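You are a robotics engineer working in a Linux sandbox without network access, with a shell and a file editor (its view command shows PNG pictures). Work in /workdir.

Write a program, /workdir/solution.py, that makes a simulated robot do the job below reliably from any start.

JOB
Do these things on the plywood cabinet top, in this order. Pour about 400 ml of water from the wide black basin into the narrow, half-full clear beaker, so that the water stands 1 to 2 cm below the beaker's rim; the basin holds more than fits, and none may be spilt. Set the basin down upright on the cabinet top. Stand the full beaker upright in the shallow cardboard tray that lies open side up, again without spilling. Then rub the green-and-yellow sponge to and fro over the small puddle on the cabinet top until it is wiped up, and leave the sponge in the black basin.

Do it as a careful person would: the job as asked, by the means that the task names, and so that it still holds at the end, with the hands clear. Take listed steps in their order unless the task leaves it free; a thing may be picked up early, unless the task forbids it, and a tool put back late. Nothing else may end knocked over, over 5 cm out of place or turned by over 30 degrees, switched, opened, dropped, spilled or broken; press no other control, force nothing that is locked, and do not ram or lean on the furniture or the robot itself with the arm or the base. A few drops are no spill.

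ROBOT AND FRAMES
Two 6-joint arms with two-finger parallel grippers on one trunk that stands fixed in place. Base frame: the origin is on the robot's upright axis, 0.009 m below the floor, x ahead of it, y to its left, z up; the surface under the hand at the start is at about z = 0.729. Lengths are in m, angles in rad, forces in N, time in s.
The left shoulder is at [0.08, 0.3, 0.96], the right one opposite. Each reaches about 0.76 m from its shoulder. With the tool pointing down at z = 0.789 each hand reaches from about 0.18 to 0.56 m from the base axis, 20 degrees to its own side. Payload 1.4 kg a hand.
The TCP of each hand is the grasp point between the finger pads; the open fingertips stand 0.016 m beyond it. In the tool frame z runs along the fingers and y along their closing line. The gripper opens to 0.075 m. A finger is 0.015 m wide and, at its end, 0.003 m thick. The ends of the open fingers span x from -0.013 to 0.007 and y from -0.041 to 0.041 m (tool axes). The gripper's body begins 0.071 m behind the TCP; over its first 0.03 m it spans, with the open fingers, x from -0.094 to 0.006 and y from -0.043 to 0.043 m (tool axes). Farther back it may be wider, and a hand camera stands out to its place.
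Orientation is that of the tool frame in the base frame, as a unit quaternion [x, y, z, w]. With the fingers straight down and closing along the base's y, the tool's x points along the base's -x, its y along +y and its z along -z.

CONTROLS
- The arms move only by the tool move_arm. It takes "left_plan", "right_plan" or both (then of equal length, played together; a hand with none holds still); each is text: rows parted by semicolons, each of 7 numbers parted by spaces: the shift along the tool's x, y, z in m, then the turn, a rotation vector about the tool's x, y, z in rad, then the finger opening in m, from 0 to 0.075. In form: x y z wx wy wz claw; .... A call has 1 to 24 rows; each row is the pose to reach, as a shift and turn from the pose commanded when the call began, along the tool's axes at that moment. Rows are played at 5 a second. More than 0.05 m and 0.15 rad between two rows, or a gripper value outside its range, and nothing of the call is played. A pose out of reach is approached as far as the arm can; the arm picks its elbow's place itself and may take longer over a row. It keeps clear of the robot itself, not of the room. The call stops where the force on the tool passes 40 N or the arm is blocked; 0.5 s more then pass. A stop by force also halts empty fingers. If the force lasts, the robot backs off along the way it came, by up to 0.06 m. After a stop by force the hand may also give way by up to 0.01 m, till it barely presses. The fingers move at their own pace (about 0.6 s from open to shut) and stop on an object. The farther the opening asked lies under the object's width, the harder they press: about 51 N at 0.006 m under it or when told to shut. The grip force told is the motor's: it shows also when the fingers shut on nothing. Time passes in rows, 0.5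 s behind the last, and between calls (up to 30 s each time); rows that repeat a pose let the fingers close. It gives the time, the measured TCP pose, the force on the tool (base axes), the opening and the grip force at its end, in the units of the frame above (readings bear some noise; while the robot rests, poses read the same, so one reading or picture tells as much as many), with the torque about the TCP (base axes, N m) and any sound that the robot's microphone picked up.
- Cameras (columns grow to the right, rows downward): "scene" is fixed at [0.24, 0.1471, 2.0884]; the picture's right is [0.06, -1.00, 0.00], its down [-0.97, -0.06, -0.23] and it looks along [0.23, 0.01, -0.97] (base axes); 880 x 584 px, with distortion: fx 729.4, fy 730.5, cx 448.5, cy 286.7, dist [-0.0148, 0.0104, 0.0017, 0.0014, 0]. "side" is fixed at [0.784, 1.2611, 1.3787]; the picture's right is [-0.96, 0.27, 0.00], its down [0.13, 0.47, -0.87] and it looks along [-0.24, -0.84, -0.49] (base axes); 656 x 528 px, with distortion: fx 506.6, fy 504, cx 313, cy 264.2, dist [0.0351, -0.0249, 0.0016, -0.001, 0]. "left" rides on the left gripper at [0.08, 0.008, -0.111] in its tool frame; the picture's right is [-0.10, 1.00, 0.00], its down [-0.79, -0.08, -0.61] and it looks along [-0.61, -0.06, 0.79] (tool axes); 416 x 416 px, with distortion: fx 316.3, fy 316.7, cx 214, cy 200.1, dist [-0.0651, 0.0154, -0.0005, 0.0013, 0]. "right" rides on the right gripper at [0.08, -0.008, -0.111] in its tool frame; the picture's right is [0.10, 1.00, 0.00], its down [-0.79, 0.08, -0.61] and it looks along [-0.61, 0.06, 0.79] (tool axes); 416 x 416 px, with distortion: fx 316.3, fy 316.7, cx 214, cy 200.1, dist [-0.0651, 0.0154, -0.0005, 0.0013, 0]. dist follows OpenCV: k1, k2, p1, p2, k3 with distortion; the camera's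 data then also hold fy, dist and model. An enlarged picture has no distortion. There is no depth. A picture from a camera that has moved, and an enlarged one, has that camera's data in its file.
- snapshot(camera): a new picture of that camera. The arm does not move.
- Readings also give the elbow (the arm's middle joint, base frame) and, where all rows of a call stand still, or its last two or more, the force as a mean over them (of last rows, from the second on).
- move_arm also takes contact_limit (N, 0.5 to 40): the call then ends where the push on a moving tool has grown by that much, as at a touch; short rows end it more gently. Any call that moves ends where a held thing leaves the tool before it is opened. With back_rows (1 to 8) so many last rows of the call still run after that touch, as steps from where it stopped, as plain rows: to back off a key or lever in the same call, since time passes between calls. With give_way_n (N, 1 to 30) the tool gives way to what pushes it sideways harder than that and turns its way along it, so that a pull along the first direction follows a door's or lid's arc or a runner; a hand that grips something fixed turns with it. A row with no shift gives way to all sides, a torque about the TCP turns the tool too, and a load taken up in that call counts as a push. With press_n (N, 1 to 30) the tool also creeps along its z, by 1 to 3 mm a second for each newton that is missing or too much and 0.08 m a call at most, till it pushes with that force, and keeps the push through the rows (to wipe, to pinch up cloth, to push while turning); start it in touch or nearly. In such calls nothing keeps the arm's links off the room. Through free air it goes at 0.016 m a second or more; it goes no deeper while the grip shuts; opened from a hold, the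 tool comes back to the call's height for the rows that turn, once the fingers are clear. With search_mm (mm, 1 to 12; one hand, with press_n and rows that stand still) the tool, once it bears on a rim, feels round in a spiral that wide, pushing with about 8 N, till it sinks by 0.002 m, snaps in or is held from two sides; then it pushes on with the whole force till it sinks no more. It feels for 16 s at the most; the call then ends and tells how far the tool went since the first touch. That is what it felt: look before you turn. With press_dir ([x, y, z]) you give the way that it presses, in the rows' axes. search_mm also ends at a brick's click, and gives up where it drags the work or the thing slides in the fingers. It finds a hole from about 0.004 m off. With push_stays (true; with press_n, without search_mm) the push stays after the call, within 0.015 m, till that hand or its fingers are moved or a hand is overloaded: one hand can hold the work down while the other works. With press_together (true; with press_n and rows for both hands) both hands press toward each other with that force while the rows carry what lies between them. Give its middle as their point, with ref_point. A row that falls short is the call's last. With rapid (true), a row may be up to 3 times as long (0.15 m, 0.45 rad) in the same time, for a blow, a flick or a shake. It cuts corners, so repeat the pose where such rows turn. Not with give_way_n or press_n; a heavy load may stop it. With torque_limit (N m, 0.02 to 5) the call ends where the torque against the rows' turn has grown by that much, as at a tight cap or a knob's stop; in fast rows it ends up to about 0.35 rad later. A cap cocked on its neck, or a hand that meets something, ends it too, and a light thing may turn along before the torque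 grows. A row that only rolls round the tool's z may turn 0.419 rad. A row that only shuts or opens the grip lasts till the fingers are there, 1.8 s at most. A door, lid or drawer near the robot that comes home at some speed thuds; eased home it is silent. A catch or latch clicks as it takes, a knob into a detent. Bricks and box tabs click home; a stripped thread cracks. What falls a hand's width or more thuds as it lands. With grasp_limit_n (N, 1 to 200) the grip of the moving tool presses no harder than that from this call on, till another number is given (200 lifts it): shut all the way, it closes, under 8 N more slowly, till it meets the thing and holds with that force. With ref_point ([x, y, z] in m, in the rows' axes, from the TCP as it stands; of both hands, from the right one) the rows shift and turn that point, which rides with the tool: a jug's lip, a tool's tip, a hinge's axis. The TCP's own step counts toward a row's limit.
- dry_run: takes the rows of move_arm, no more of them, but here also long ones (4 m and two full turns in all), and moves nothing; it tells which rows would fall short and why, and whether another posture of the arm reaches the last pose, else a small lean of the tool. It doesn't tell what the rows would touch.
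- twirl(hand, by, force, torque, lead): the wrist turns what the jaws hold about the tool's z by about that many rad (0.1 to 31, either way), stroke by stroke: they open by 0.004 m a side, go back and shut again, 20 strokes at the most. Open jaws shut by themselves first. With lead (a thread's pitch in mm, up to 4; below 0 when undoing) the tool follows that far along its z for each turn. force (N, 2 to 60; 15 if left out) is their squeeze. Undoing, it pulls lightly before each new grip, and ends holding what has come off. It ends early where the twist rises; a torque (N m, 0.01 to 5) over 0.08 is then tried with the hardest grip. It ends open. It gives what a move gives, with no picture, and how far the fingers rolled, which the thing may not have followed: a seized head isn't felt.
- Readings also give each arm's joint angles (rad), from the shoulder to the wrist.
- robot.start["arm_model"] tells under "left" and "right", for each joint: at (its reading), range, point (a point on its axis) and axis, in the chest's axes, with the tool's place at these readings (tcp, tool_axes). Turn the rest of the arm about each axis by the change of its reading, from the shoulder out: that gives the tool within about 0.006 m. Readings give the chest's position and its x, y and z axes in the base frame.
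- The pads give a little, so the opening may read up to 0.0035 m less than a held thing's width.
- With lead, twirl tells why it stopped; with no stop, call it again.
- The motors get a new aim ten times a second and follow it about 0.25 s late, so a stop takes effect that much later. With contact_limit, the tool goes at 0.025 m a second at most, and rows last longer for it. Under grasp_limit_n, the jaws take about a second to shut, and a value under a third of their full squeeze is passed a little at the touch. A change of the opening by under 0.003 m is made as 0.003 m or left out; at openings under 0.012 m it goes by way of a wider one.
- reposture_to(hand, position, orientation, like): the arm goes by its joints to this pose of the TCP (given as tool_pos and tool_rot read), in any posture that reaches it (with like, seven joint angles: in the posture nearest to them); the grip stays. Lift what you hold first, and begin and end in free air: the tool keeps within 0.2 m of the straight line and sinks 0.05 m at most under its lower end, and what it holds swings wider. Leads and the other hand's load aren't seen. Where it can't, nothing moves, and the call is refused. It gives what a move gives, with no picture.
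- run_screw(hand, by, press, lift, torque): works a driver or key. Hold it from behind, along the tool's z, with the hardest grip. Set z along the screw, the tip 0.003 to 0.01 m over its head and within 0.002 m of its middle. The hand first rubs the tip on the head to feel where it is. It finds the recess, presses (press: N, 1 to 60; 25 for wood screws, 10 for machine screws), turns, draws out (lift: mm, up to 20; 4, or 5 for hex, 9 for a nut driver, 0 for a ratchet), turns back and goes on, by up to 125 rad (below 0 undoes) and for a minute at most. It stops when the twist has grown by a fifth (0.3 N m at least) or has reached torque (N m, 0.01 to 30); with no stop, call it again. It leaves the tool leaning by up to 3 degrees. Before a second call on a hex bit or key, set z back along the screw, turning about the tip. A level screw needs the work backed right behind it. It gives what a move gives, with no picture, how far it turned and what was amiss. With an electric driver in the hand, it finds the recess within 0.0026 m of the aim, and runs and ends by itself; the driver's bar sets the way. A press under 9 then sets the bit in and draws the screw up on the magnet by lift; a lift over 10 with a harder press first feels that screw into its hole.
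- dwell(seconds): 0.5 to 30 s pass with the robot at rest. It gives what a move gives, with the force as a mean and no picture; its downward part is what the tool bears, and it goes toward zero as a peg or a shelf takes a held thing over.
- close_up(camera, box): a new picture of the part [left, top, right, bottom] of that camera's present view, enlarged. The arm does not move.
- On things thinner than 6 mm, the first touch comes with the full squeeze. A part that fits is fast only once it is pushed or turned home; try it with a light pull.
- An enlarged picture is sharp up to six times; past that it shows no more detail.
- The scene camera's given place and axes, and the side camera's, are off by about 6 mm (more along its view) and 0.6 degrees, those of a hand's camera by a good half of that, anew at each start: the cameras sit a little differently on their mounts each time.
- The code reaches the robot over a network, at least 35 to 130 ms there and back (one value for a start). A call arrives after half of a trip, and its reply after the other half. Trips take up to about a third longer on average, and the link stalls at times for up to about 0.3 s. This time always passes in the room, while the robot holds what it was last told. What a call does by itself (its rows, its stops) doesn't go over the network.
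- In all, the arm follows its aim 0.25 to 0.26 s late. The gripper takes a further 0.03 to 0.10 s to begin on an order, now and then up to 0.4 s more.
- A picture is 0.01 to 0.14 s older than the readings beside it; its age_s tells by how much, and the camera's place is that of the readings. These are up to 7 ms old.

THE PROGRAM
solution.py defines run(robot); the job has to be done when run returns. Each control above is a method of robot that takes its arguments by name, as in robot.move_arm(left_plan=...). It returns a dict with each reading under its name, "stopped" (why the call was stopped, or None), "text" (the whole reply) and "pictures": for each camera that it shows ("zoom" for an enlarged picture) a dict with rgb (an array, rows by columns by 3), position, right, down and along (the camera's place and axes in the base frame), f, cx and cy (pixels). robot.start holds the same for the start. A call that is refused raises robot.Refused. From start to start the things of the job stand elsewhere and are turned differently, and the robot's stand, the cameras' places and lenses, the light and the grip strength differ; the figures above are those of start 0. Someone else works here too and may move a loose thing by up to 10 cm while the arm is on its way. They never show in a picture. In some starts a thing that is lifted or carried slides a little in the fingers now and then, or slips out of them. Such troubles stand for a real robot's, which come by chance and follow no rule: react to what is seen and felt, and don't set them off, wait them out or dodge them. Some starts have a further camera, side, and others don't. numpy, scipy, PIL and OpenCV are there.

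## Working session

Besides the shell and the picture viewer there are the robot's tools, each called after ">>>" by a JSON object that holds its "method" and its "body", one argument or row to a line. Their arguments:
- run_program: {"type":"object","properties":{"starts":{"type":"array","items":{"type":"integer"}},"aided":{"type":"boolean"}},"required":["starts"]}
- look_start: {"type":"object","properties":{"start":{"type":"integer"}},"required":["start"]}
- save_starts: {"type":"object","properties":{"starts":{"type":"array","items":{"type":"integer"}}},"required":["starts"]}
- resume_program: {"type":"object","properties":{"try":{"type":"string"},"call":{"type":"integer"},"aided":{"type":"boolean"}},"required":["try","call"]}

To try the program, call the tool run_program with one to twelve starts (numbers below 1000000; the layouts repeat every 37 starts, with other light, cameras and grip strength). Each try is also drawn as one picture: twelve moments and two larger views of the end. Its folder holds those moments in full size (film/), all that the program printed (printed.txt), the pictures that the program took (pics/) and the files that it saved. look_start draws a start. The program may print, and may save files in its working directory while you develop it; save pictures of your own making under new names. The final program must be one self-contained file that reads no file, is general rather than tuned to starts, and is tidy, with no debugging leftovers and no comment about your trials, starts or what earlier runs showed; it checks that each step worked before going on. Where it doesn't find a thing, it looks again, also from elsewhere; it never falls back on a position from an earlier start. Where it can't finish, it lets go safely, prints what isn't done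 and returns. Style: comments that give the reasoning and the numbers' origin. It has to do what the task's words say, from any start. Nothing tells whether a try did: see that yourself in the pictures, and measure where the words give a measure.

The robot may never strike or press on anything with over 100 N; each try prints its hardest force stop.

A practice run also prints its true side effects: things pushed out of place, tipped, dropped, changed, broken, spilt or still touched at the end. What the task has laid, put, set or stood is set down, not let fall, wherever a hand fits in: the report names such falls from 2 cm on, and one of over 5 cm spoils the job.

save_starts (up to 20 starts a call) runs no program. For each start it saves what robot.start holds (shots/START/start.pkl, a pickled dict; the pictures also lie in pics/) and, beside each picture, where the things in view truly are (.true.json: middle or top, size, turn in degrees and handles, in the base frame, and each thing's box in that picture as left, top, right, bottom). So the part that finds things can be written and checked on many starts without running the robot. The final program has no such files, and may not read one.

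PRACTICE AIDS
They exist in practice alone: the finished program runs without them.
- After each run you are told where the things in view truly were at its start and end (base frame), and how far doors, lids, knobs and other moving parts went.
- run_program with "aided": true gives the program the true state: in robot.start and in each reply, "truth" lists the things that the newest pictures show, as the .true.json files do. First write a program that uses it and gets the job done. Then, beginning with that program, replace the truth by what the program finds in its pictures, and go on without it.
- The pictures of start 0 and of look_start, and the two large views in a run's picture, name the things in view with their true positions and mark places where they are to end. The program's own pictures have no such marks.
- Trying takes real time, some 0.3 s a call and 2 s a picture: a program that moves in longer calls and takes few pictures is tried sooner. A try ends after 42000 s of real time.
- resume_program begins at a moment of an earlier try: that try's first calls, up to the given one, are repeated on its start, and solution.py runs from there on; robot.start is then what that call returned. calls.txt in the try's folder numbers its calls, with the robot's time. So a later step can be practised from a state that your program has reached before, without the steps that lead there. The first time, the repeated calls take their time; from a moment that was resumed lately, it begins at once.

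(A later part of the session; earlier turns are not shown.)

```bash
cd /workdir/dev; cat src/50_see.py src/60_hold.py
```

```text
# -------------------------------------------------------------------- seeing

class Edges:
    """Where the edges of a picture lie and which way they run, whatever their contrast."""

    def __init__(self, view, near, size=0.0007):
        """`size` is the blur in metres at the distance of the point `near`."""
        sigma = max(size * view.scale(near), 1.0)
        v, u = np.gradient(blur(np.log(view.rgb + 30.0), sigma), axis=(0, 1))
        uu, vv, uv = (u * u).sum(-1), (v * v).sum(-1), (u * v).sum(-1)
        energy = uu + vv + 1e-12
        strongest = cv2.dilate(energy, disc(2 * sigma)) + 3 * np.percentile(energy, 40)
        self.view = view
        self.field = np.dstack([vv - uu, -2 * uv]) / np.sqrt(energy * strongest)[..., None]

    def support(self, curves):
        """For each of some like, closed curves: how much of what is in view runs along an edge."""
        pixels = self.view.project(curves)
        shown = self.view.shows(pixels[0]) & ~hidden(self.view.pose[:3, 3], curves[0], self.view.balls)
        u, v = np.moveaxis(np.roll(pixels, -1, 1) - np.roll(pixels, 1, 1), -1, 0)
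        field = cv2.remap(self.field, np.float32(np.clip(pixels, -9, 1e4)), None, cv2.INTER_LINEAR)
        along = (field[..., 0] * (u * u - v * v) + field[..., 1] * 2 * u * v) / (u * u + v * v + 1e-9)
        return np.maximum(along, 0) @ shown / max(shown.sum(), len(shown) / 4)


def search(score, start, spread, rounds=8):
    """Maximise a score by drawing samples ever closer round the best ones."""
    random = np.random.default_rng(0)
    best = np.array([start], float)
    samples = start + random.uniform(-1, 1, (900, len(start))) * spread
    for _ in range(rounds):
        samples = np.r_[best, samples]
        scores = score(samples)
        best = samples[np.argsort(-scores)[:24]]
        a, b, c = random.integers(0, [6, 24, 24], (250, 3)).T
        samples = best[a] + random.uniform(0.1, 0.8, (250, 1)) * (best[b] - best[c])
    return best[0], scores.max()


def fit_rim(edges, vessel, place, spread):
    """The vessel's place, shifted by up to `spread` till its rim lies on edges; and how well."""
    radii = [vessel.rim, vessel.rim - WALL] if vessel is BEAKER else [vessel.rim]
    rims = [apply(place, ring(radius, vessel.height, 72)) for radius in radii]
    shift, support = search(lambda shifts: np.mean([edges.support(rim + shifts[:, None])
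                                                    for rim in rims], 0), np.zeros(3), spread)
    return pose(shift) @ place, support


def fit_level(edges, place, low):
    """The height over the beaker's foot at which the water meets its wall; and how clearly."""
    levels = np.arange(low, BEAKER.height - 0.005, 0.00025)
    support = edges.support(apply(place, [ring(BEAKER.inner(level), level, 72) for level in levels]))
    DBG('level', locals())
    return levels[support.argmax()], support.max()


def basin_depth(view, place):
    """The water's depth in the basin: up to there it greys the black of the far wall."""
    away = place[:3, 3] - view.pose[:3, 3]
    ways = heading(np.arctan2(away[1], away[0]) + np.linspace(-1, 1, 41))
    levels = np.arange(0, BASIN.height - 0.01, 0.00025)[:, None]
    wall = place[:3, 3] + ways[:, None] * BASIN.inner(levels) + levels * UP
    tone = np.log(np.median(view.sample(view.project(wall)).mean(-1), 0) + 20)
    return levels[ndimage.gaussian_filter1d(tone, 8, order=1).argmin(), 0]


def fit_held(views, vessel, place, pivot):
    """A held vessel's true place: the expected one, turned about the grip and slid a little.

    `pivot` is the grip in the vessel's frame. A slide round the wall changes nothing on a round
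    vessel, which leaves three turns and two shifts.
    """
    spread = np.array([12 * DEG, 16 * DEG, 16 * DEG, 0.006, 0.014])

    def moved(changes):
        T = np.tile(np.eye(4), (len(changes), 1, 1))
        T[:, :3, :3], T[:, 1:3, 3] = Rotation.from_rotvec(changes[:, :3]).as_matrix(), changes[:, 3:]
        return place @ pose(pivot) @ T @ pose(-pivot)

    def score(changes):
        T = moved(changes).transpose(0, 2, 1)
        supports = [edges.support(line @ T[:, :3, :3] + T[:, 3:, :3]) for edges, line in lines]
        return np.mean(supports, 0) - 0.04 * ((changes / spread) ** 2).sum(1)    # small is likelier

    change = np.zeros(5)
    for size, reach in ((0.005, 1.0), (0.002, 0.4), (0.0007, 0.15)):
        guess = moved(change[None])[0]
        lines = [(Edges(view, guess[:3, 3], size), vessel.contour(guess, view)) for view in views]
        change, support = search(score, change, reach * spread, rounds=16)
    return moved(change[None])[0], support


class Map:
    """The scene camera's pictures laid flat at some height, in colours relative to plywood."""

    def __init__(self, overview, height, step=0.002, solid=None):
        self.grid, self.z = Grid(WORK_LOW, WORK_HIGH, step), overview.top + height
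        image, self.seen = overview.flatten(self.grid, self.z, solid)
        # Brightness, then red against blue, then pink against green, weighted so that pale and
        # dark grain give the same.
        tones = np.log(blur(image, 1.0) + 10) @ np.float32(
            [[1 / 3, 1, 1], [1 / 3, 0, -1.45], [1 / 3, -1, 0.45]])
        # Of the brighter half of the area, the plywood is the warmer part.
        sample = tones[self.seen]
        sample = sample[sample[:, 0] > np.median(sample[:, 0])]
        sample = sample[sample[:, 1] > np.percentile(sample[:, 1], 40)]
        self.light, self.warm, self.pink = np.moveaxis(tones - np.median(sample, 0), -1, 0)

    def mean(self, image, inner, outer):
        """For each cell, the image's mean over a ring round it."""
        radius = norm(Grid.around([0, 0], (outer // self.grid.step + 1) * self.grid.step + 1e-9,
                                  self.grid.step).xy, axis=-1)
        kernel = np.float32((radius >= inner) & (radius <= outer))
        return cv2.filter2D(np.float32(image * self.seen), -1, kernel / kernel.sum(),
                            borderType=cv2.BORDER_CONSTANT)

    def plywood(self):
        """The bare top, wet or dry: the largest stretch in the colours of the wood."""
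        light, warm, pink = (blur(tone, 1.5) for tone in (self.light, self.warm, self.pink))
        wood = (self.seen & (light > -0.45) & (warm > -0.075) & (warm < 0.2)
                & (pink > -0.04) & (pink < 0.009 + 0.1 * np.maximum(warm, 0)))
        wood = cv2.morphologyEx(cv2.medianBlur(np.uint8(wood), 5), cv2.MORPH_OPEN, disc(4))
        parts, _ = ndimage.label(wood)
        largest = parts == np.bincount(parts.ravel(), minlength=2)[1:].argmax() + 1
        return cv2.morphologyEx(np.uint8(largest), cv2.MORPH_CLOSE, disc(8)) > 0      # knots

    def wet(self):
        """Rises by about 1 under water: it is darker, colder and greener, a shadow only darker."""
        return -(3 * self.light + 8 * self.warm + 42 * self.pink)

    def hull(self, points):
        """The cells within the convex hull of these points."""
        corners = cv2.convexHull(np.int32(np.round(self.grid.cell(points))[:, ::-1]))
        return cv2.fillConvexPoly(np.zeros(self.seen.shape, np.uint8), corners, 1) > 0

    def depth_in(self, mask):
        """How far each cell lies inside the mask, in metres; negative outside."""
        distance = ndimage.distance_transform_edt
        return (distance(mask) - distance(~mask)) * self.grid.step

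    def peak(self, score):
        return self.grid.place(np.unravel_index(score.argmax(), score.shape)), score.max()


def ramp(value, zero, one):
    return np.clip((value - zero) / (one - zero), 0, 1)


def spot_basin(overview):
    """A black ring of the basin's size on a bright ground; and how well it fits (1 at best)."""
    flat = Map(overview, BASIN.height)
    dark, bright = ramp(flat.light, -0.7, -1.2), ramp(flat.light, -0.9, -0.5)
    return flat.peak(flat.mean(dark, BASIN.rim - 0.01, BASIN.rim)
                     + flat.mean(bright, BASIN.rim, BASIN.rim + 0.015) - 1)


def spot_beaker(overview, level):
    """The water in the beaker shows as a pale disc, colder and greener than what is round it."""
    flat = Map(overview, level)
    water = (ramp(blur(flat.pink, 1.5), -0.015, -0.035) * ramp(flat.pink, -0.2, -0.12)
             * ramp(flat.warm, -0.04, -0.09) * ramp(flat.light, -0.7, -0.5)
             * ramp(flat.light, 0.1, 0.0))
    radius = BEAKER.inner(level)
    return flat.peak(flat.mean(water, 0, radius) - flat.mean(water, radius, radius + 0.015))


def spot_tray(overview, beaker, last=None):
    """The open tray's place. Its unbleached inside is pinker than plywood and other cardboard.

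    Where the arm hides one of its ends, many places fit; then the nearest to the last one counts.
    """
    flat = Map(overview, TRAY_WALL, 0.004, BEAKER.outline(beaker, 0.005))
    card = (ramp(flat.pink, 0.004, 0.014) * ramp(flat.pink, 0.09, 0.06)
            * ramp(np.abs(flat.warm + 0.03), 0.11, 0.07) * ramp(flat.light, -0.8, -0.5))
    offsets, found = Grid.around([0, 0], 0.24 + 1e-9, flat.grid.step).at_height(0), []
    doubt = 0 if last is None else 0.4 * norm(flat.grid.xy - last[:2, 3], axis=-1)
    for angle in np.arange(0, 180, 2) * DEG:
        out = (np.abs(offsets @ rz(angle))[..., :2] - TRAY_OUTSIDE / 2).max(-1)
        inside, border = out < 0, (out >= 0.006) & (out < 0.026)
        kernel = np.float32(inside / inside.sum() - 0.5 * border / border.sum())
        middle, fit = flat.peak(cv2.filter2D(np.float32((card - 0.4) * flat.seen), -1, kernel,
                                             borderType=cv2.BORDER_CONSTANT) - doubt)
        found.append((pose([*middle, overview.top + TRAY_FLOOR], rz(angle)), fit))
    return max(found, key=lambda entry: entry[1])


def green(image):
    level = np.log(image + 10)
    return level[..., 1] - np.maximum(level[..., 0], level[..., 2]) > 0.1


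def spot_sponge(source, grid, top):
    """The sponge's place on the top (x along it), from its green face; None if there is none."""
    image, seen = source.flatten(grid, top + SPONGE[2])
    mask = cv2.morphologyEx(np.uint8(green(blur(image, 1.0)) & seen), cv2.MORPH_OPEN, disc(2))
    found = [(0, None)]
    for outline in cv2.findContours(mask, cv2.RETR_EXTERNAL, cv2.CHAIN_APPROX_NONE)[0]:
        points = np.float32(grid.place(outline[:, 0, ::-1]))
        middle, size, angle = cv2.minAreaRect(points)
        if cv2.contourArea(points) > 0.8 * size[0] * size[1]:
            # Seen aslant, the green of its sides adds up to a fifth to its size.
            found.append((0.2 - np.abs(np.sort(size)[::-1] / SPONGE[:2] - 1).max(),
                          pose([*middle, top], rz((angle + 90 * (size[1] > size[0])) * DEG))))
    DBG('spot', locals())
    return max(found, key=RATING)[1]


def closed_edge(flat, bare, middle):
    """The outline round `middle` along which the wood turns brighter; and how much of it does."""
    radii = np.arange(0.01, 0.085, 0.0015)
    points = middle + (ring(1.0, count=72)[:, None] * radii[:, None])[..., :2]
    tone = flat.grid.value(flat.light + 0.6 * flat.warm, points)       # the grain cancels in this
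    step = ramp(ndimage.convolve1d(tone, [1, 0, 0, 0, -1], mode="nearest"), 0.015, 0.06)
    step = np.where(flat.grid.value(bare, points) > 0.5, step, 0.25)       # out of sight
    total = np.tile(step, (2, 1))       # twice round, so that the path closes
    for ray in range(1, len(total)):
        total[ray] += ndimage.maximum_filter1d(total[ray - 1], 5)
    path = [total[-1].argmax()]
    for row in total[-2::-1]:
        low = max(path[-1] - 2, 0)
        path.append(low + row[low:path[-1] + 3].argmax())
    rays, path = np.arange(36, 108) % 72, path[::-1][36:108]
    return points[rays, path], step[rays, path].mean()


def spot_puddle(flat, bare):
    """The outline of the likeliest puddle on the bare top; and how clear it is (about 1).

    Stains in the wood have much the same colour, but no sharp outline.
    """
    inner, outer = (flat.mean(flat.wet() * bare, *span) / (flat.mean(bare, *span) + 1e-3)
                    for span in ((0, 0.035), (0.06, 0.09)))
    score, found = (inner - outer) * (flat.mean(bare, 0, 0.035) > 0.7), []
    for _ in range(5):
        middle, contrast = flat.peak(score)
        outline, sharp = closed_edge(flat, bare, middle)
        found.append((outline, min(contrast, 1) * sharp ** 2))
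        score[norm(flat.grid.xy - middle, axis=-1) < 0.06] = 0
    DBG('puddle', locals())
    return max(found, key=lambda entry: entry[1])


def still_wet(outline, before, after):
    """The spots in or near the puddle's outline that are wet now, by the change of the picture."""
    corners = np.int32(np.round(before.grid.cell(outline))[:, ::-1])
    puddle = cv2.fillPoly(np.zeros(before.seen.shape, np.uint8), [corners], 1) > 0
    depth = before.depth_in(puddle)
    near = (depth > -0.05) & (before.depth_in(before.plywood() & after.plywood()) > 0.012)
    change = after.wet() - before.wet()
    change -= np.median(change[near & (depth < -0.008)])
    wet = np.uint8(near & (blur(change + puddle, 1.5) > 0.65))
    DBG('wet', locals())
    return before.grid.xy[cv2.morphologyEx(wet, cv2.MORPH_OPEN, disc(3)) > 0]


# ------------------------------------------------------------------ carrying

PINCH_OPEN = 0.045


def clearance(balls, others):
    return (norm(balls[:, None, :3] - others[:, :3], axis=-1) - balls[:, 3:] - others[:, 3]).min()


def merit(margin, gap, enough=0.02):
    """Rates a plan by its joint margin and clearance, each up to plenty; below 0 it won't do."""
    margin, gap = min((margin - 0.03) / 0.25, 1), min(gap / enough, 1)
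    return min(margin, gap) * 2 if min(margin, gap) < 0 else np.sqrt(margin * gap)


def best_of(rated, what):
    score, plan = max(rated, key=RATING, default=(-1, None))
    DBG('best', locals())
    if score < 0:
        raise Trouble(f"there is no way to {what}")
    return plan


class Hold:
    """A vessel pinched by its wall. Its moves are given as places of the vessel."""

    def __init__(self, arm, vessel, place, grip, litres):
        self.arm, self.vessel, self.origin = arm, vessel, place
        self.grip, self.litres = grip, litres
        self.retreat = []       # places by which to get back over the origin

    def aim(self):
        return self.arm.aim @ inv(self.grip)

    def now(self):
        return self.arm.now() @ inv(self.grip)

    def firm(self):
        """A curved wall between the flat fingers reads as 3 to 10 mm, empty fingers as 0."""
        return 0.0012 < self.arm.read("opening") < 0.015

    def stands(self):
        """Relieved of the weight, the soft arm stays well above its aim."""
        return self.arm.now()[2, 3] - self.arm.aim[2, 3] > 0.016

    def check_grip(self):
        """After a slip the fingers may have caught the rim again; then it is put down on the spot.

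        The narrow fingertips feel nothing of the beaker's curve, only its wall's thickness.
        """
        if self.stands() or (self.vessel is BEAKER and self.arm.read("opening") < WALL + 0.0005):
            self.origin = raised(self.aim(), self.origin[2, 3] - self.aim()[2, 3])
            self.retreat = []
            raise Trouble(f"the {self.vessel.name} has slid down in the fingers")

    def play(self, places, litres=None):
        litres = [self.litres] * len(places) if litres is None else litres
        loads = [inv(self.grip) @ self.vessel.load(*state) for state in zip(places, litres)]
        stop = self.arm.play([place @ self.grip for place in places], load=loads)
        self.litres = litres[-1]
        if not self.firm():
            raise Trouble(f"the {self.vessel.name} has slipped out of the fingers")
        if stop:
            raise Trouble(f"the arm with the {self.vessel.name} was stopped: {stop}")

    def move(self, *goals):
        """Each leg starts and ends softly, at about 0.1 m/s^2: the water leans by half a degree."""
        for goal in goals:
            start = self.aim()
            sweep = norm(self.vessel.outline(goal) - self.vessel.outline(start), axis=1).max()
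            rows = int(np.clip(5 * np.pi * np.sqrt(sweep / 0.2), 3, 24))
            shares = (1 - np.cos(np.pi * np.arange(1, rows + 1) / rows)) / 2
            self.play([blend(start, goal, share) for share in shares])

    def shift_weight(self, place, load):
        """Between the top and the arm, over 1.6 s, so that the vessel neither swings nor drags."""
        start, goal = self.arm.aim, place @ self.grip
        self.arm.play([blend(start, goal, share) for share in np.linspace(0, 1, 9)[1:]], load=load)

    def lift(self, height):
        self.shift_weight(raised(self.origin, 0.004),
                          inv(self.grip) @ self.vessel.load(self.origin, self.litres))
        self.move(raised(self.origin, height))
        self.check_grip()

    def measure(self, eye):
        """See how the vessel really lies in the fingers. Returns how far its outline was off."""
        expected, tool = self.now(), self.arm.now()
        views = [self.arm.rig.look(name, self.vessel.outline(expected, 0.03)) for name in ("scene", eye.side)]
        place, support = fit_held(views, self.vessel, expected, self.grip[:3, 3])
        DBG('held', locals())
        if support < 0.3:
            return 0.0
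        self.grip = inv(place) @ tool
        return norm(self.vessel.outline(place) - self.vessel.outline(expected), axis=1).max()

    def go_to(self, place, eye):
        """Bring the vessel to a place, and correct by sight for any slide in the fingers."""
        self.move(place)
        for _ in range(3):
            slid = self.measure(eye)
            self.move(place)
            if slid < 0.006:
                break
        self.arm.settle(1)

    def back_off(self):
        while self.retreat:
            self.move(self.retreat[0])
            self.retreat.pop(0)

    def put_back(self):
        for _ in range(3):
            try:
                if self.firm():
                    self.back_off()
                    self.move(raised(self.origin, max(self.aim()[2, 3] - self.origin[2, 3], 0)))
                    self.set_down(self.origin)
                return
            except Trouble as trouble:
                print(f"Trouble in putting the {self.vessel.name} back: {trouble}.")

    def set_down(self, place):
        """Lower it till it stands, hand its weight over, and draw the fingers out upward."""
        arm, height = self.arm, self.aim()[2, 3] - place[2, 3]
        while height > -0.002 and not self.stands():        # sooner, if it has slid in the fingers
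            height = max(height - 0.009, -0.002)
            self.move(raised(place, height))
        height += arm.now()[2, 3] - arm.aim[2, 3]
        self.shift_weight(raised(place, max(height - 0.009, -0.003)), np.zeros(4))
        DBG('down', locals())
        arm.relax()
        arm.grip(0.014)
        arm.grip(PINCH_OPEN)
        arm.move(raised(arm.aim, 0.08), step=0.015, ease=True)


# ------------------------------------------------------------------- pouring

# Water that leaves the lip slowly clings to the outer wall and runs down past the beaker. So the
# basin is tipped briskly and back again, and the depth of each such dip sets the amount.
DIP_RATE, BACK_RATE, DIP_ROWS, SHY_OF_BRIM = 2.4 * DEG, 4 * DEG, 3, 8 * DEG
# Flow over a round lip grows with the square of the head, and so of the litres above the lip.
WEIR = 6.7


class Spout:
    """Places of the basin for pouring toward the azimuth `way` over the point `lip` of its rim."""

    def __init__(self, beaker, way, lip):
        self.beaker, self.way, self.lip = beaker, way, lip

    def beside(self):
        """Upright, a hand's width from the beaker."""
        return pose(self.beaker[:3, 3] - 0.19 * heading(self.way) + 0.09 * UP, rz(self.way - self.lip))

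    def tilted(self, tilt, back=0.0):
        """The lip just short of the beaker's middle, since the stream shoots ahead of it.

        It is as low as leaves a centimetre between the basin's wall and the beaker's rim.
        """
        inside, lean = BEAKER.rim - 0.006, tilt + BASIN.slope
        over = min((inside * np.cos(lean) + 0.006) / np.sin(lean), BASIN.height * np.cos(lean) + 0.014)
        return (pose(self.beaker[:3, 3], rz(self.way))
                @ pose([inside - BEAKER.rim - back, 0, BEAKER.height + over + back / 2], ry(tilt))
                @ pose([-BASIN.rim, 0, -BASIN.height], rz(-self.lip)))


def drain(litres, tilts):
    """The litres in the basin after each row of 0.2 s."""
    left = []
    for start, end in zip(tilts[:-1], tilts[1:]):
        for tilt in np.linspace(start, end, 11)[1:]:
            litres -= 0.02 * WEIR * max(litres - BASIN.litres_kept(tilt), 0) ** 2
        left.append(litres)
    return left


def plan_dip(litres, wanted, start):
    """The tilts, row by row from `start` on, that pour the wanted litres."""
    end = BASIN.brim_tilt(litres - wanted) - SHY_OF_BRIM
    for deepest in np.arange(end + SHY_OF_BRIM, 84 * DEG, 0.1 * DEG):
        tilts = np.r_[np.linspace(start, deepest, int((deepest - start) / DIP_RATE) + 2),
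                      [deepest] * (DIP_ROWS - 1),
                      np.linspace(deepest, end, int((deepest - end) / BACK_RATE) + 2)]
        if litres - drain(litres, tilts)[-1] >= wanted:
            return tilts
    raise Trouble("the basin holds too little water")
```

```bash
cd /workdir/dev; cat src/70_job.py
```

```text
# ----------------------------------------------------------------------- job

# The middle of the 1 to 2 cm asked for, and the level from which no more is poured.
FULL_LEVEL, FULL_ENOUGH = BEAKER.height - 0.015, BEAKER.height - 0.0185
TRIES = 5


class Job:
    """The steps of the job. Each begins by looking, so that it can be taken again."""

    def __init__(self, robot):
        self.rig = Rig(robot)
        self.overview = None
        self.places = {}            # where each vessel stands
        self.water = None           # litres in both vessels together
        self.level = BEAKER.height / 2
        self.hold = None            # the vessel in a hand
        self.basin_goal = None
        self.sponge = None          # where it was picked up
        self.sponge_grip = None     # the tool's pose in the sponge's frame, while it is held
        self.puddle = None          # its outline, and the map of the top before wiping

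    def calibrate(self):
        calibrate(self.rig)

    # ---- finding things

    def seek(self, what, spot):
        """What `spot` finds in the newest overview, or in another, or with the hands' cameras."""
        for look_again in (scene_overview, hand_overview, None):
            found = spot(self.overview)
            if found is not None:
                return found
            if look_again:
                self.overview = look_again(self.rig)
        raise Trouble(f"the {what} is not to be seen")

    def look_round(self):
        """A new overview with the arms out of the way; returns the edges round each vessel."""
        self.rig.park()
        self.overview = scene_overview(self.rig)
        edges = {}
        for vessel in (BASIN, BEAKER):
            self.places[vessel], edges[vessel] = self.find_vessel(vessel)
        return edges

    def find_vessel(self, vessel):
        """Where it stands upright, and the edges of the picture that shows it."""
        def spot(overview):
            middle, fit = spot_basin(overview) if vessel is BASIN else spot_beaker(overview, self.level)
            if fit < 0.3:
                return None
            rough = pose([*middle, self.rig.top])
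            for view in [self.rig.look("scene", vessel.outline(rough, 0.025))] + overview.tiles:
                edges = Edges(view, apply(rough, vessel.height * UP))
                place, support = fit_rim(edges, vessel, rough, [0.02, 0.02, 0])
                if support > 0.4:
                    DBG('vessel', locals())
                    return place, edges
            return None
        return self.seek(vessel.name, spot)

    def confirm(self, vessel, arm):
        """Look whether the vessel still stands there, since someone may have moved it."""
        place = self.places[vessel]
        for name, rise in (("scene", 0), (arm.side, 0.006)):
            edges = Edges(self.rig.look(name, vessel.outline(place, 0.025)),
                          apply(place, vessel.height * UP))
            found, support = fit_rim(edges, vessel, place, [0.012, 0.012, rise])
            DBG('stands', locals())
            if support > 0.45:
                self.places[vessel] = pose([*found[:2, 3], place[2, 3]], place[:3, :3])
                return self.places[vessel]
        raise Trouble(f"the {vessel.name} is no longer where it was")

    def find_tray(self, last=None):
        def spot(overview):
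            place, fit = spot_tray(overview, self.places[BEAKER], last)
            DBG('tray', locals())
            return place if fit > 0.25 else None
        return self.seek("tray", spot)

    def find_sponge(self):
        grid = Grid(WORK_LOW, WORK_HIGH, 0.001)
        return self.seek("sponge", lambda overview: spot_sponge(overview, grid, self.rig.top))

    def find_puddle(self):
        def spot(overview):
            flat = Map(overview, 0, 0.0015, BEAKER.outline(self.places[BEAKER]))
            outline, clear = spot_puddle(flat, flat.depth_in(flat.plywood() & flat.seen) > 0.005)
            return (outline, flat) if clear > 0.4 else None
        return self.seek("puddle", spot)

    # ---- taking up and setting down the vessels

    def best_side(self, arm, vessel, grip, place):
        """The vessel's frame at that place, spun so that the arm best reaches the grip; rated."""
        other, rated = BEAKER if vessel is BASIN else BASIN, []
        for angle in np.arange(-80, 81, 8) * DEG:
            spun = pose(place[:3, 3], rz(arm.bearing(place[:3, 3]) + angle))
            tools = spun @ grip, raised(spun @ grip, 0.07)
            gap = other.gap(self.places[other], arm.balls(*tools))
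            rated.append((merit(arm.margin(*tools), gap) * (1 - 0.05 * abs(angle)), spun))
        return max(rated, key=RATING)

    def best_spot(self, arm, vessel, grip, spots):
        sides = [(rating, *self.best_side(arm, vessel, grip, spot)) for rating, spot in spots]
        return max(((max(rating, 0.01) * score, spun) for rating, score, spun in sides), key=RATING)

    def plan_carry(self, arm, vessel, spots):
        """The grip, and the vessel's frame as it stands and on the best of the rated spots."""
        plans = []
        for pitch in np.arange(30, 66, 5) * DEG:
            grip = vessel.pinch(pitch, arm.sign)
            start = self.best_side(arm, vessel, grip, self.places[vessel])
            end = self.best_spot(arm, vessel, grip, spots)
            # Steeper fingers reach deeper down the wall, flatter ones farther out.
            plans.append((min(start[0], end[0]) * (1.5 - pitch), (grip, start[1], end[1])))
        return best_of(plans, f"carry the {vessel.name}")

    def take(self, arm, vessel, place, grip):
        self.places[vessel], arm.claw = place, PINCH_OPEN
        arm.reach_out(raised(place @ grip, 0.07))
        arm.settle(1)
        place = self.confirm(vessel, arm)
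        stop = arm.move(place @ grip, step=0.012, ease=True)
        if stop or apart(arm.now(), arm.aim)[0] > 0.018:
            raise Trouble(f"the fingers didn't get down round the {vessel.name}'s wall")
        arm.settle()
        DBG('at', locals())
        self.confirm(vessel, arm)
        for opening in (0.02, 0.012, 0.0):      # by degrees: a snap would jolt water over the rim
            arm.grip(opening)
        DBG('at', locals())
        in_beaker = BEAKER.litres_at(self.level)
        hold = Hold(arm, vessel, place, grip, in_beaker if vessel is BEAKER else self.water - in_beaker)
        if not hold.firm():
            raise Trouble(f"the fingers missed the {vessel.name}")
        self.hold = hold
        hold.lift(0.02)
        return hold

    # ---- pouring

    def read_water(self, edges):
        """How much there is in all; read once, while no drops hang on the walls."""
        level, clear = fit_level(edges[BEAKER], self.places[BEAKER], 0.4 * BEAKER.height)
        water = (BEAKER.litres_at(level)
                 + BASIN.litres_at(basin_depth(edges[BASIN].view, self.places[BASIN])))
        if clear < 0.3 or level > FULL_ENOUGH or water < BEAKER.litres_at(FULL_LEVEL):
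            raise Trouble("the water's levels don't show")
        self.level, self.water = level, water

    def basin_spot(self, arm):
        """Bare wood near the basin's place, clear of the later work, where a hand reaches into it."""
        basin, sponge, puddle = self.places[BASIN], self.find_sponge(), self.find_puddle()[0]
        flat = Map(self.overview, 0, solid=BASIN.outline(basin, 0.012))
        nearest = ndimage.distance_transform_edt(~flat.seen, return_indices=True)[1]

        def away(point):
            return norm(flat.grid.xy - point[:2], axis=-1)

        wood = flat.plywood()[tuple(nearest)] | (away(basin[:3, 3]) < BASIN.foot + 0.006)
        room = flat.depth_in(wood) - BASIN.foot
        cost = (0.3 * away(basin[:3, 3]) + (room < 0) + 5 * np.maximum(0.015 - room, 0)
                + 2 * np.maximum(away(arm.shoulder) - 0.61, 0)
                + 3 * np.maximum(0.2 - away(self.places[BEAKER][:3, 3]), 0)
                + 3 * np.maximum(0.19 - away(sponge[:3, 3]), 0)
                + 5 * np.maximum(0.19 - away(puddle.mean(0)), 0))
        return pose([*flat.peak(-cost)[0], self.rig.top])

    def plan_pour(self, arm, litres, spot):
        """The grip, the basin's frame as it stands and as it is set down, and how it is tipped."""
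        basin, beaker = self.places[BASIN], self.places[BEAKER]
        tilts = np.linspace(BASIN.brim_tilt(litres) - SHY_OF_BRIM,
                            BASIN.brim_tilt(self.water - BEAKER.litres_at(FULL_LEVEL)) + 9 * DEG, 3)
        plans = []
        for pitch in np.arange(40, 66, 5) * DEG:
            grip, pours = BASIN.pinch(pitch, arm.sign), []
            for across, lip in itertools.product(range(30, 151, 10), range(90, 136, 15)):
                spout = Spout(beaker, arm.bearing(beaker[:3, 3]) - across * DEG, -lip * DEG)
                tools = [place @ grip for place in (spout.beside(), *map(spout.tilted, tilts))]
                passing = [BASIN.balls(blend(end, spout.beside(), share))
                           for end in (basin, spot) for share in (0.4, 0.7)]
                gap = BEAKER.gap(beaker, np.concatenate([arm.balls(*tools), *passing]))
                detour = apart(basin, spout.beside())[0]
                pours.append((merit(arm.margin(*tools) - 0.1, gap) * (1 - 0.3 * detour), spout))
            parts = [self.best_side(arm, BASIN, grip, place) for place in (basin, spot)]
            ratings, choices = zip(*parts, max(pours, key=RATING))
            plans.append((min(ratings) * (1.5 - pitch), (grip, *choices)))
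        return best_of(plans, "pick up the basin and pour from it")

    def plan_watch(self, eye, spout, busy):
        """A pose in which the free hand's camera sees the beaker, above its own fingertips."""
        rated = []
        for side, spin, distance in itertools.product(
                np.array([-70, -50, -30, 0, 30, 50, 70]) * DEG, np.arange(-90, 91, 15) * DEG, (0.36, 0.42)):
            R = rz(spout.way + np.pi + side) @ ry(35 * DEG) @ np.eye(3)[[2, 0, 1]] @ rz(spin)
            camera = pose(apply(spout.beaker, 0.13 * UP) - distance * R[:, 2], R @ rx(-13 * DEG))
            tool = camera @ inv(eye.mount)
            balls = eye.balls(tool)
            gap = min(clearance(balls, busy), (balls[:, 2] - balls[:, 3]).min() - self.rig.top - TRAY_WALL)
            rated.append((merit(eye.margin(tool), gap, 0.06)
                          * (1 + 0.1 * abs(side) - 0.05 * abs(spin)), tool))
        return best_of(rated, "watch the beaker")

    def read_level(self, eye):
        """The water's height in the beaker, measured from the rim in the same picture."""
        beaker = self.places[BEAKER]
        for name in (eye.side, eye.side, "scene"):
            edges = Edges(self.rig.look(name, BEAKER.outline(beaker, 0.02)),
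                          apply(beaker, BEAKER.height * UP))
            place, support = fit_rim(edges, BEAKER, beaker, [0.01, 0.01, 0.008])
            level, clear = fit_level(edges, place, self.level - 0.006)
            DBG('read', locals())
            if support > 0.45 and clear > 0.4:
                self.level = level
                return BEAKER.litres_at(level)
            self.rig.call("dwell", seconds=1.5)
        raise Trouble("the beaker's rim and water don't show where they were")

    def pour(self):
        arm, eye = self.rig.left, self.rig.right
        edges = self.look_round()
        if self.water is None:
            self.read_water(edges)
        litres = self.water - BEAKER.litres_at(self.level)
        grip, origin, self.basin_goal, spout = self.plan_pour(arm, litres, self.basin_spot(arm))
        places = [spout.tilted(tilt * DEG) for tilt in (25, 45, 65)]
        watch = self.plan_watch(eye, spout, np.concatenate(
            [arm.balls(place @ grip) for place in places] + [BASIN.balls(place) for place in places]))
        DBG('plan', locals())
        eye.claw = WIDE_OPEN
        eye.reach_out(watch)

        hold = self.take(arm, BASIN, origin, grip)
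        spout.beaker = self.confirm(BEAKER, eye)
        hold.move(spout.beside())
        arm.settle(1)
        spout.beaker = self.confirm(BEAKER, eye)
        tilt = BASIN.brim_tilt(litres) - SHY_OF_BRIM
        hold.retreat = [spout.tilted(tilt - 5 * DEG, back=0.02), spout.beside()]
        hold.go_to(hold.retreat[0], eye)
        for _ in range(7):
            hold.go_to(spout.tilted(tilt), eye)
            tilt = self.dip(hold, eye, spout, tilt)
            if self.level > FULL_ENOUGH:
                return
        raise Trouble("the beaker doesn't fill")

    def dip(self, hold, eye, spout, tilt):
        """Pour one measure and see what it brought. Returns the tilt to wait at."""
        before = self.read_level(eye)
        if self.level > FULL_ENOUGH:
            return tilt
        missing = BEAKER.litres_at(FULL_LEVEL) - before
        # The first dip stops well short, and shows how much the basin really holds.
        wanted = 0.62 * missing if missing > 0.24 else missing
        litres, tilts = hold.litres, plan_dip(hold.litres, wanted, tilt)
        hold.play([spout.tilted(tilt) for tilt in tilts[1:]], drain(litres, tilts))
        self.rig.call("dwell", seconds=2.5)      # for the waves to die down
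        poured = self.read_level(eye) - before
        # A degree of tilt, about what the soft wrist is off by, explains 0.015 l of the surplus.
        surplus = poured - wanted
        hold.litres = litres - poured + surplus - np.clip(surplus, -0.015, 0.015)
        self.water = hold.litres + before + poured
        DBG('dip', locals())
        return min(tilts[-1], BASIN.brim_tilt(hold.litres) - SHY_OF_BRIM)

    def set_basin_down(self):
        arm = self.rig.left
        if not self.hold:
            self.look_round()
            grip, origin, self.basin_goal = self.plan_carry(arm, BASIN, [(1, self.basin_spot(arm))])
            self.take(arm, BASIN, origin, grip)
        self.hold.back_off()
        self.hold.move(raised(self.basin_goal, 0.045))
        self.hold.go_to(raised(self.basin_goal, 0.015), self.rig.right)
        self.hold.set_down(self.basin_goal)
        self.hold = None

    # ---- the beaker into the tray

    def tray_spots(self, tray):
        """Places on the tray's floor, rated: clear of its walls, and where the cabinet bears it."""
        flat = Map(self.overview, 0)
        borne, spots = flat.depth_in(flat.hull(flat.grid.xy[flat.plywood()])), []
        for x, y in itertools.product(np.linspace(-0.03, 0.03, 5), np.linspace(-0.075, 0.075, 9)):
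            place = tray @ pose([x, y, 0])
            inside = flat.grid.value(borne, place[None, :2, 3])[0]
            spots.append((ramp(room_in_tray(tray, place), 0, 0.05) * ramp(inside, -0.01, 0.07)
                          - 0.1 * np.hypot(x, y), place))
        return sorted(spots, key=RATING)[-25:]

    def stand_beaker(self):
        arm, over = self.rig.right, TRAY_WALL + 0.025
        self.look_round()
        tray = self.find_tray()
        grip, origin, spot = self.plan_carry(arm, BEAKER, self.tray_spots(tray))
        DBG('plan', locals())
        hold = self.take(arm, BEAKER, origin, grip)
        hold.move(raised(origin, over))
        hold.check_grip()
        for _ in range(3):
            hold.retreat = [raised(spot, over)]
            hold.move(raised(spot, over))
            hold.check_grip()
            tray, fit = spot_tray(scene_overview(self.rig), hold.now(), tray)
            DBG('tray2', locals())
            if room_in_tray(tray, spot) > 0.012:
                break
            spot = best_of([self.best_spot(arm, BEAKER, grip, self.tray_spots(tray))], "follow the tray")
        else:
            raise Trouble("the tray doesn't stay under the beaker")
        hold.move(raised(spot, 0.015))
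        hold.set_down(spot)
        self.hold = None
        self.look_round()
        if room_in_tray(self.find_tray(tray), self.places[BEAKER]) < -0.01:
            raise Trouble("the beaker doesn't stand in the tray")

    # ---- wiping, and the sponge into the basin

    def free_of_vessels(self, arm, *tools):
        balls = arm.balls(*tools)
        return merit(arm.margin(*tools), min(vessel.gap(place, balls) for vessel, place in self.places.items()))

    def carry_sponge(self, arm, *goals, step):
        """Squeezed to half its width the sponge pushes back with about 10 N; that shows it is held."""
        for _ in range(3):
            stop = arm.move(*goals, step=step)
            if stop:    # a sponge that shifts in the fingers is reported as lost, though it stays
                arm.grip(arm.claw)
            if arm.read("grip_force") < 3:
                raise Trouble("the sponge is not in the fingers")
            if not stop:
                return
        raise Trouble(f"the arm with the sponge was stopped: {stop}")

    def take_sponge(self, arm):
        sponge, arm.claw = self.find_sponge(), WIDE_OPEN
        # Across its width, the fingertips 1 cm above the top; pitched, it later reaches farther.
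        grips = [(pitch, pose(0.026 * UP, tool_axes(flip, pitch)))
                 for flip in (0, np.pi) for pitch in np.array([-10, 0, 10, 20]) * DEG]
        back = pose([0.02, 0, -0.09])        # from here the hand's camera sees all of it
        grip = best_of([(self.free_of_vessels(arm, sponge @ grip, sponge @ grip @ back)
                         * (1 + 0.3 * pitch), grip) for pitch, grip in grips], "pick up the sponge")
        arm.reach_out(sponge @ grip @ back)
        arm.settle(1)
        for name in (arm.side, "scene"):
            seen = spot_sponge(self.rig.look(name), Grid.around(sponge[:2, 3], 0.09, 0.001), self.rig.top)
            DBG('sponge', locals())
            if seen is not None and apart(seen, sponge)[0] < 0.012 and abs(seen[:3, 0] @ sponge[:3, 1]) < 0.15:
                break
        else:
            raise Trouble("the sponge is no longer where it was")
        sponge[:3, 3] = seen[:3, 3]
        for height, step in ((0.035, 0.02), (0, 0.01)):
            arm.move(raised(sponge @ grip, height), step=step)
            arm.settle(1)
        DBG('at', locals())
        if apart(arm.now(), arm.aim)[0] > 0.012:
            raise Trouble("the fingers didn't get down round the sponge")
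        self.sponge = sponge if grip[1, 1] > 0 else sponge @ HALF_TURN     # x toward the gripper's body
        self.sponge_grip = inv(self.sponge) @ arm.now()
        arm.grip(0.032)
        self.carry_sponge(arm, raised(arm.aim, 0.05), step=0.015)

    def rub(self, arm, wet, press):
        """To and fro along the fingers' closing line, in lanes that overlap by half and more."""
        plans = []
        for yaw in np.arange(-75, 76, 15) * DEG:
            frame = pose(self.rig.top * UP, rz(yaw))
            spots = wet @ frame[:2, :2]
            # The sponge trails by 2 cm, and only its middle wipes at the ends of a stroke.
            low, high = spots.min(0) - [-0.025, 0.02], spots.max(0) + [-0.025, 0.02]
            lanes = (np.linspace(high[0], low[0], int((high[0] - low[0]) / 0.04) + 2)
                     if high[0] > low[0] else [(low[0] + high[0]) / 2])
            tools = [frame @ pose([x, y, -press]) @ self.sponge_grip
                     for x in lanes for y in [high[1], low[1]] * 2 + [high[1]]]
            plans.append((self.free_of_vessels(arm, *tools) * (1 - 0.3 * abs(yaw)), tools))
        tools = best_of(plans, "reach the puddle")
        arm.travel(raised(tools[0], 0.05))
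        self.carry_sponge(arm, raised(tools[0], 0.04), step=0.02)
        arm.settle(1)
        self.carry_sponge(arm, tools[0], step=0.012)
        self.carry_sponge(arm, *tools[1:], step=0.025)
        DBG('at', locals())
        self.carry_sponge(arm, raised(tools[-1], 0.1), step=0.02)

    def wipe(self):
        arm = self.rig.left
        if self.puddle is None:
            self.puddle = self.find_puddle()
            wet = self.puddle[0]
        else:
            wet = self.find_wet()
        # The soft arm turns a few millimetres of command below the top into about 4 N.
        for press in (0.005, 0.008, 0.012):
            if len(wet):
                if self.sponge_grip is None:
                    self.take_sponge(arm)
                self.rub(arm, wet, press)
                wet = self.find_wet()
        if len(wet):
            print("Not done: some of the puddle still shows after three rounds of wiping.")

    def find_wet(self):
        self.look_round()
        wet = still_wet(*self.puddle, Map(self.overview, 0, step=0.0015))
        DBG('left', locals())
        return wet

    def stow_sponge(self):
        """Lower it as far into the basin as the hand fits, so that it is set down, not dropped."""
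        arm = self.rig.left
        if self.sponge_grip is None:
            if self.sponge_in_basin():
                return
            self.take_sponge(arm)
        basin, plans = self.places[BASIN], []
        corners = SPONGE * list(itertools.product((-0.5, 0.5), (-0.45, 0.45), (0, 1)))
        for yaw, tilt, x, z in itertools.product(
                np.arange(-30, 31, 15) * DEG, np.arange(0, 56, 5) * DEG,
                (-0.012, -0.004, 0.004), np.arange(0.008, 0.05, 0.008)):
            place = pose([x, 0, 0], ry(-tilt)) @ pose(-SPONGE[2] / 2 * UP)
            place = (pose(basin[:3, 3], rz(arm.bearing(basin[:3, 3]) + yaw))
                     @ raised(place, z - apply(place, corners)[:, 2].min()))
            tools = [raised(place, height) @ self.sponge_grip for height in (0, 0.04, 0.135 - z)]
            balls = np.r_[arm.balls(*tools), np.c_[apply(place, corners), np.zeros(8)]]
            rating = merit(arm.margin(*tools), BASIN.gap(basin, balls, hollow=True), 0.007)
            plans.append((rating * np.exp(-15 * (tools[0][2, 3] - self.rig.top)), tools))
        low, _, high = best_of(plans, "reach into the basin")
        arm.reach_out(high)
        arm.settle(1)
        shift = self.confirm(BASIN, arm) @ inv(basin)
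        self.carry_sponge(arm, shift @ low, step=0.012)
        DBG('stow', locals())
        arm.relax()
        arm.grip(0.068)
        self.sponge_grip = None
        arm.move(shift @ high, step=0.015)
        if not self.sponge_in_basin():
            raise Trouble("the sponge doesn't lie in the basin")

    def sponge_in_basin(self):
        self.look_round()
        middle = self.places[BASIN][:2, 3]
        grid = Grid.around(middle, 0.07, 0.002)
        image, seen = self.overview.flatten(grid, self.rig.top + 0.04)
        inside = seen & (norm(grid.xy - middle, axis=-1) < BASIN.inner(0.04))
        yellow = image[..., 1] + 10 > 1.4 * (image[..., 2] + 10)
        DBG('inbasin', locals())
        return ((green(image) | yellow) & inside).sum() * grid.step ** 2 > 0.2 * SPONGE[0] * SPONGE[1]

    # ---- when a step fails

    def let_go(self):
        """Put back what is held where it was taken from, and get both hands clear."""
        hold, self.hold, left = self.hold, None, self.rig.left
        if hold:
            hold.put_back()
        if self.sponge_grip is not None:
            if left.read("grip_force") > 3:
                left.move(raised(left.aim, max(self.rig.top + 0.18 - left.aim[2, 3], 0)))
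                left.travel(raised(self.sponge @ self.sponge_grip, 0.15))
                left.move(self.sponge @ self.sponge_grip, step=0.015)
            self.sponge_grip = None
            left.grip(WIDE_OPEN)
        for arm in self.rig.arms.values():
            arm.load = np.zeros(4)
            arm.relax()
            arm.grip(max(arm.claw, PINCH_OPEN))
            arm.move(raised(arm.aim, max(self.rig.top + 0.18 - arm.aim[2, 3], 0)), step=0.02)
        self.rig.park()


def run(robot):
    job = Job(robot)
    steps = [(job.calibrate, "measuring the arms and cameras"),
             (job.pour, "pouring the water"),
             (job.set_basin_down, "setting the basin down"),
             (job.stand_beaker, "standing the beaker in the tray"),
             (job.wipe, "wiping up the puddle"),
             (job.stow_sponge, "leaving the sponge in the basin")]
    for done, (step, words) in enumerate(steps):
        for _ in range(TRIES):
            try:
                step()
                break
            except (Trouble, robot.Refused) as trouble:
                print(f"Trouble in {words}: {trouble}.")
                DBG('trouble', locals())
                job.let_go()
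        else:
            print("Not done: " + ", ".join(words for _, words in steps[done:]) + ".")
            return
```

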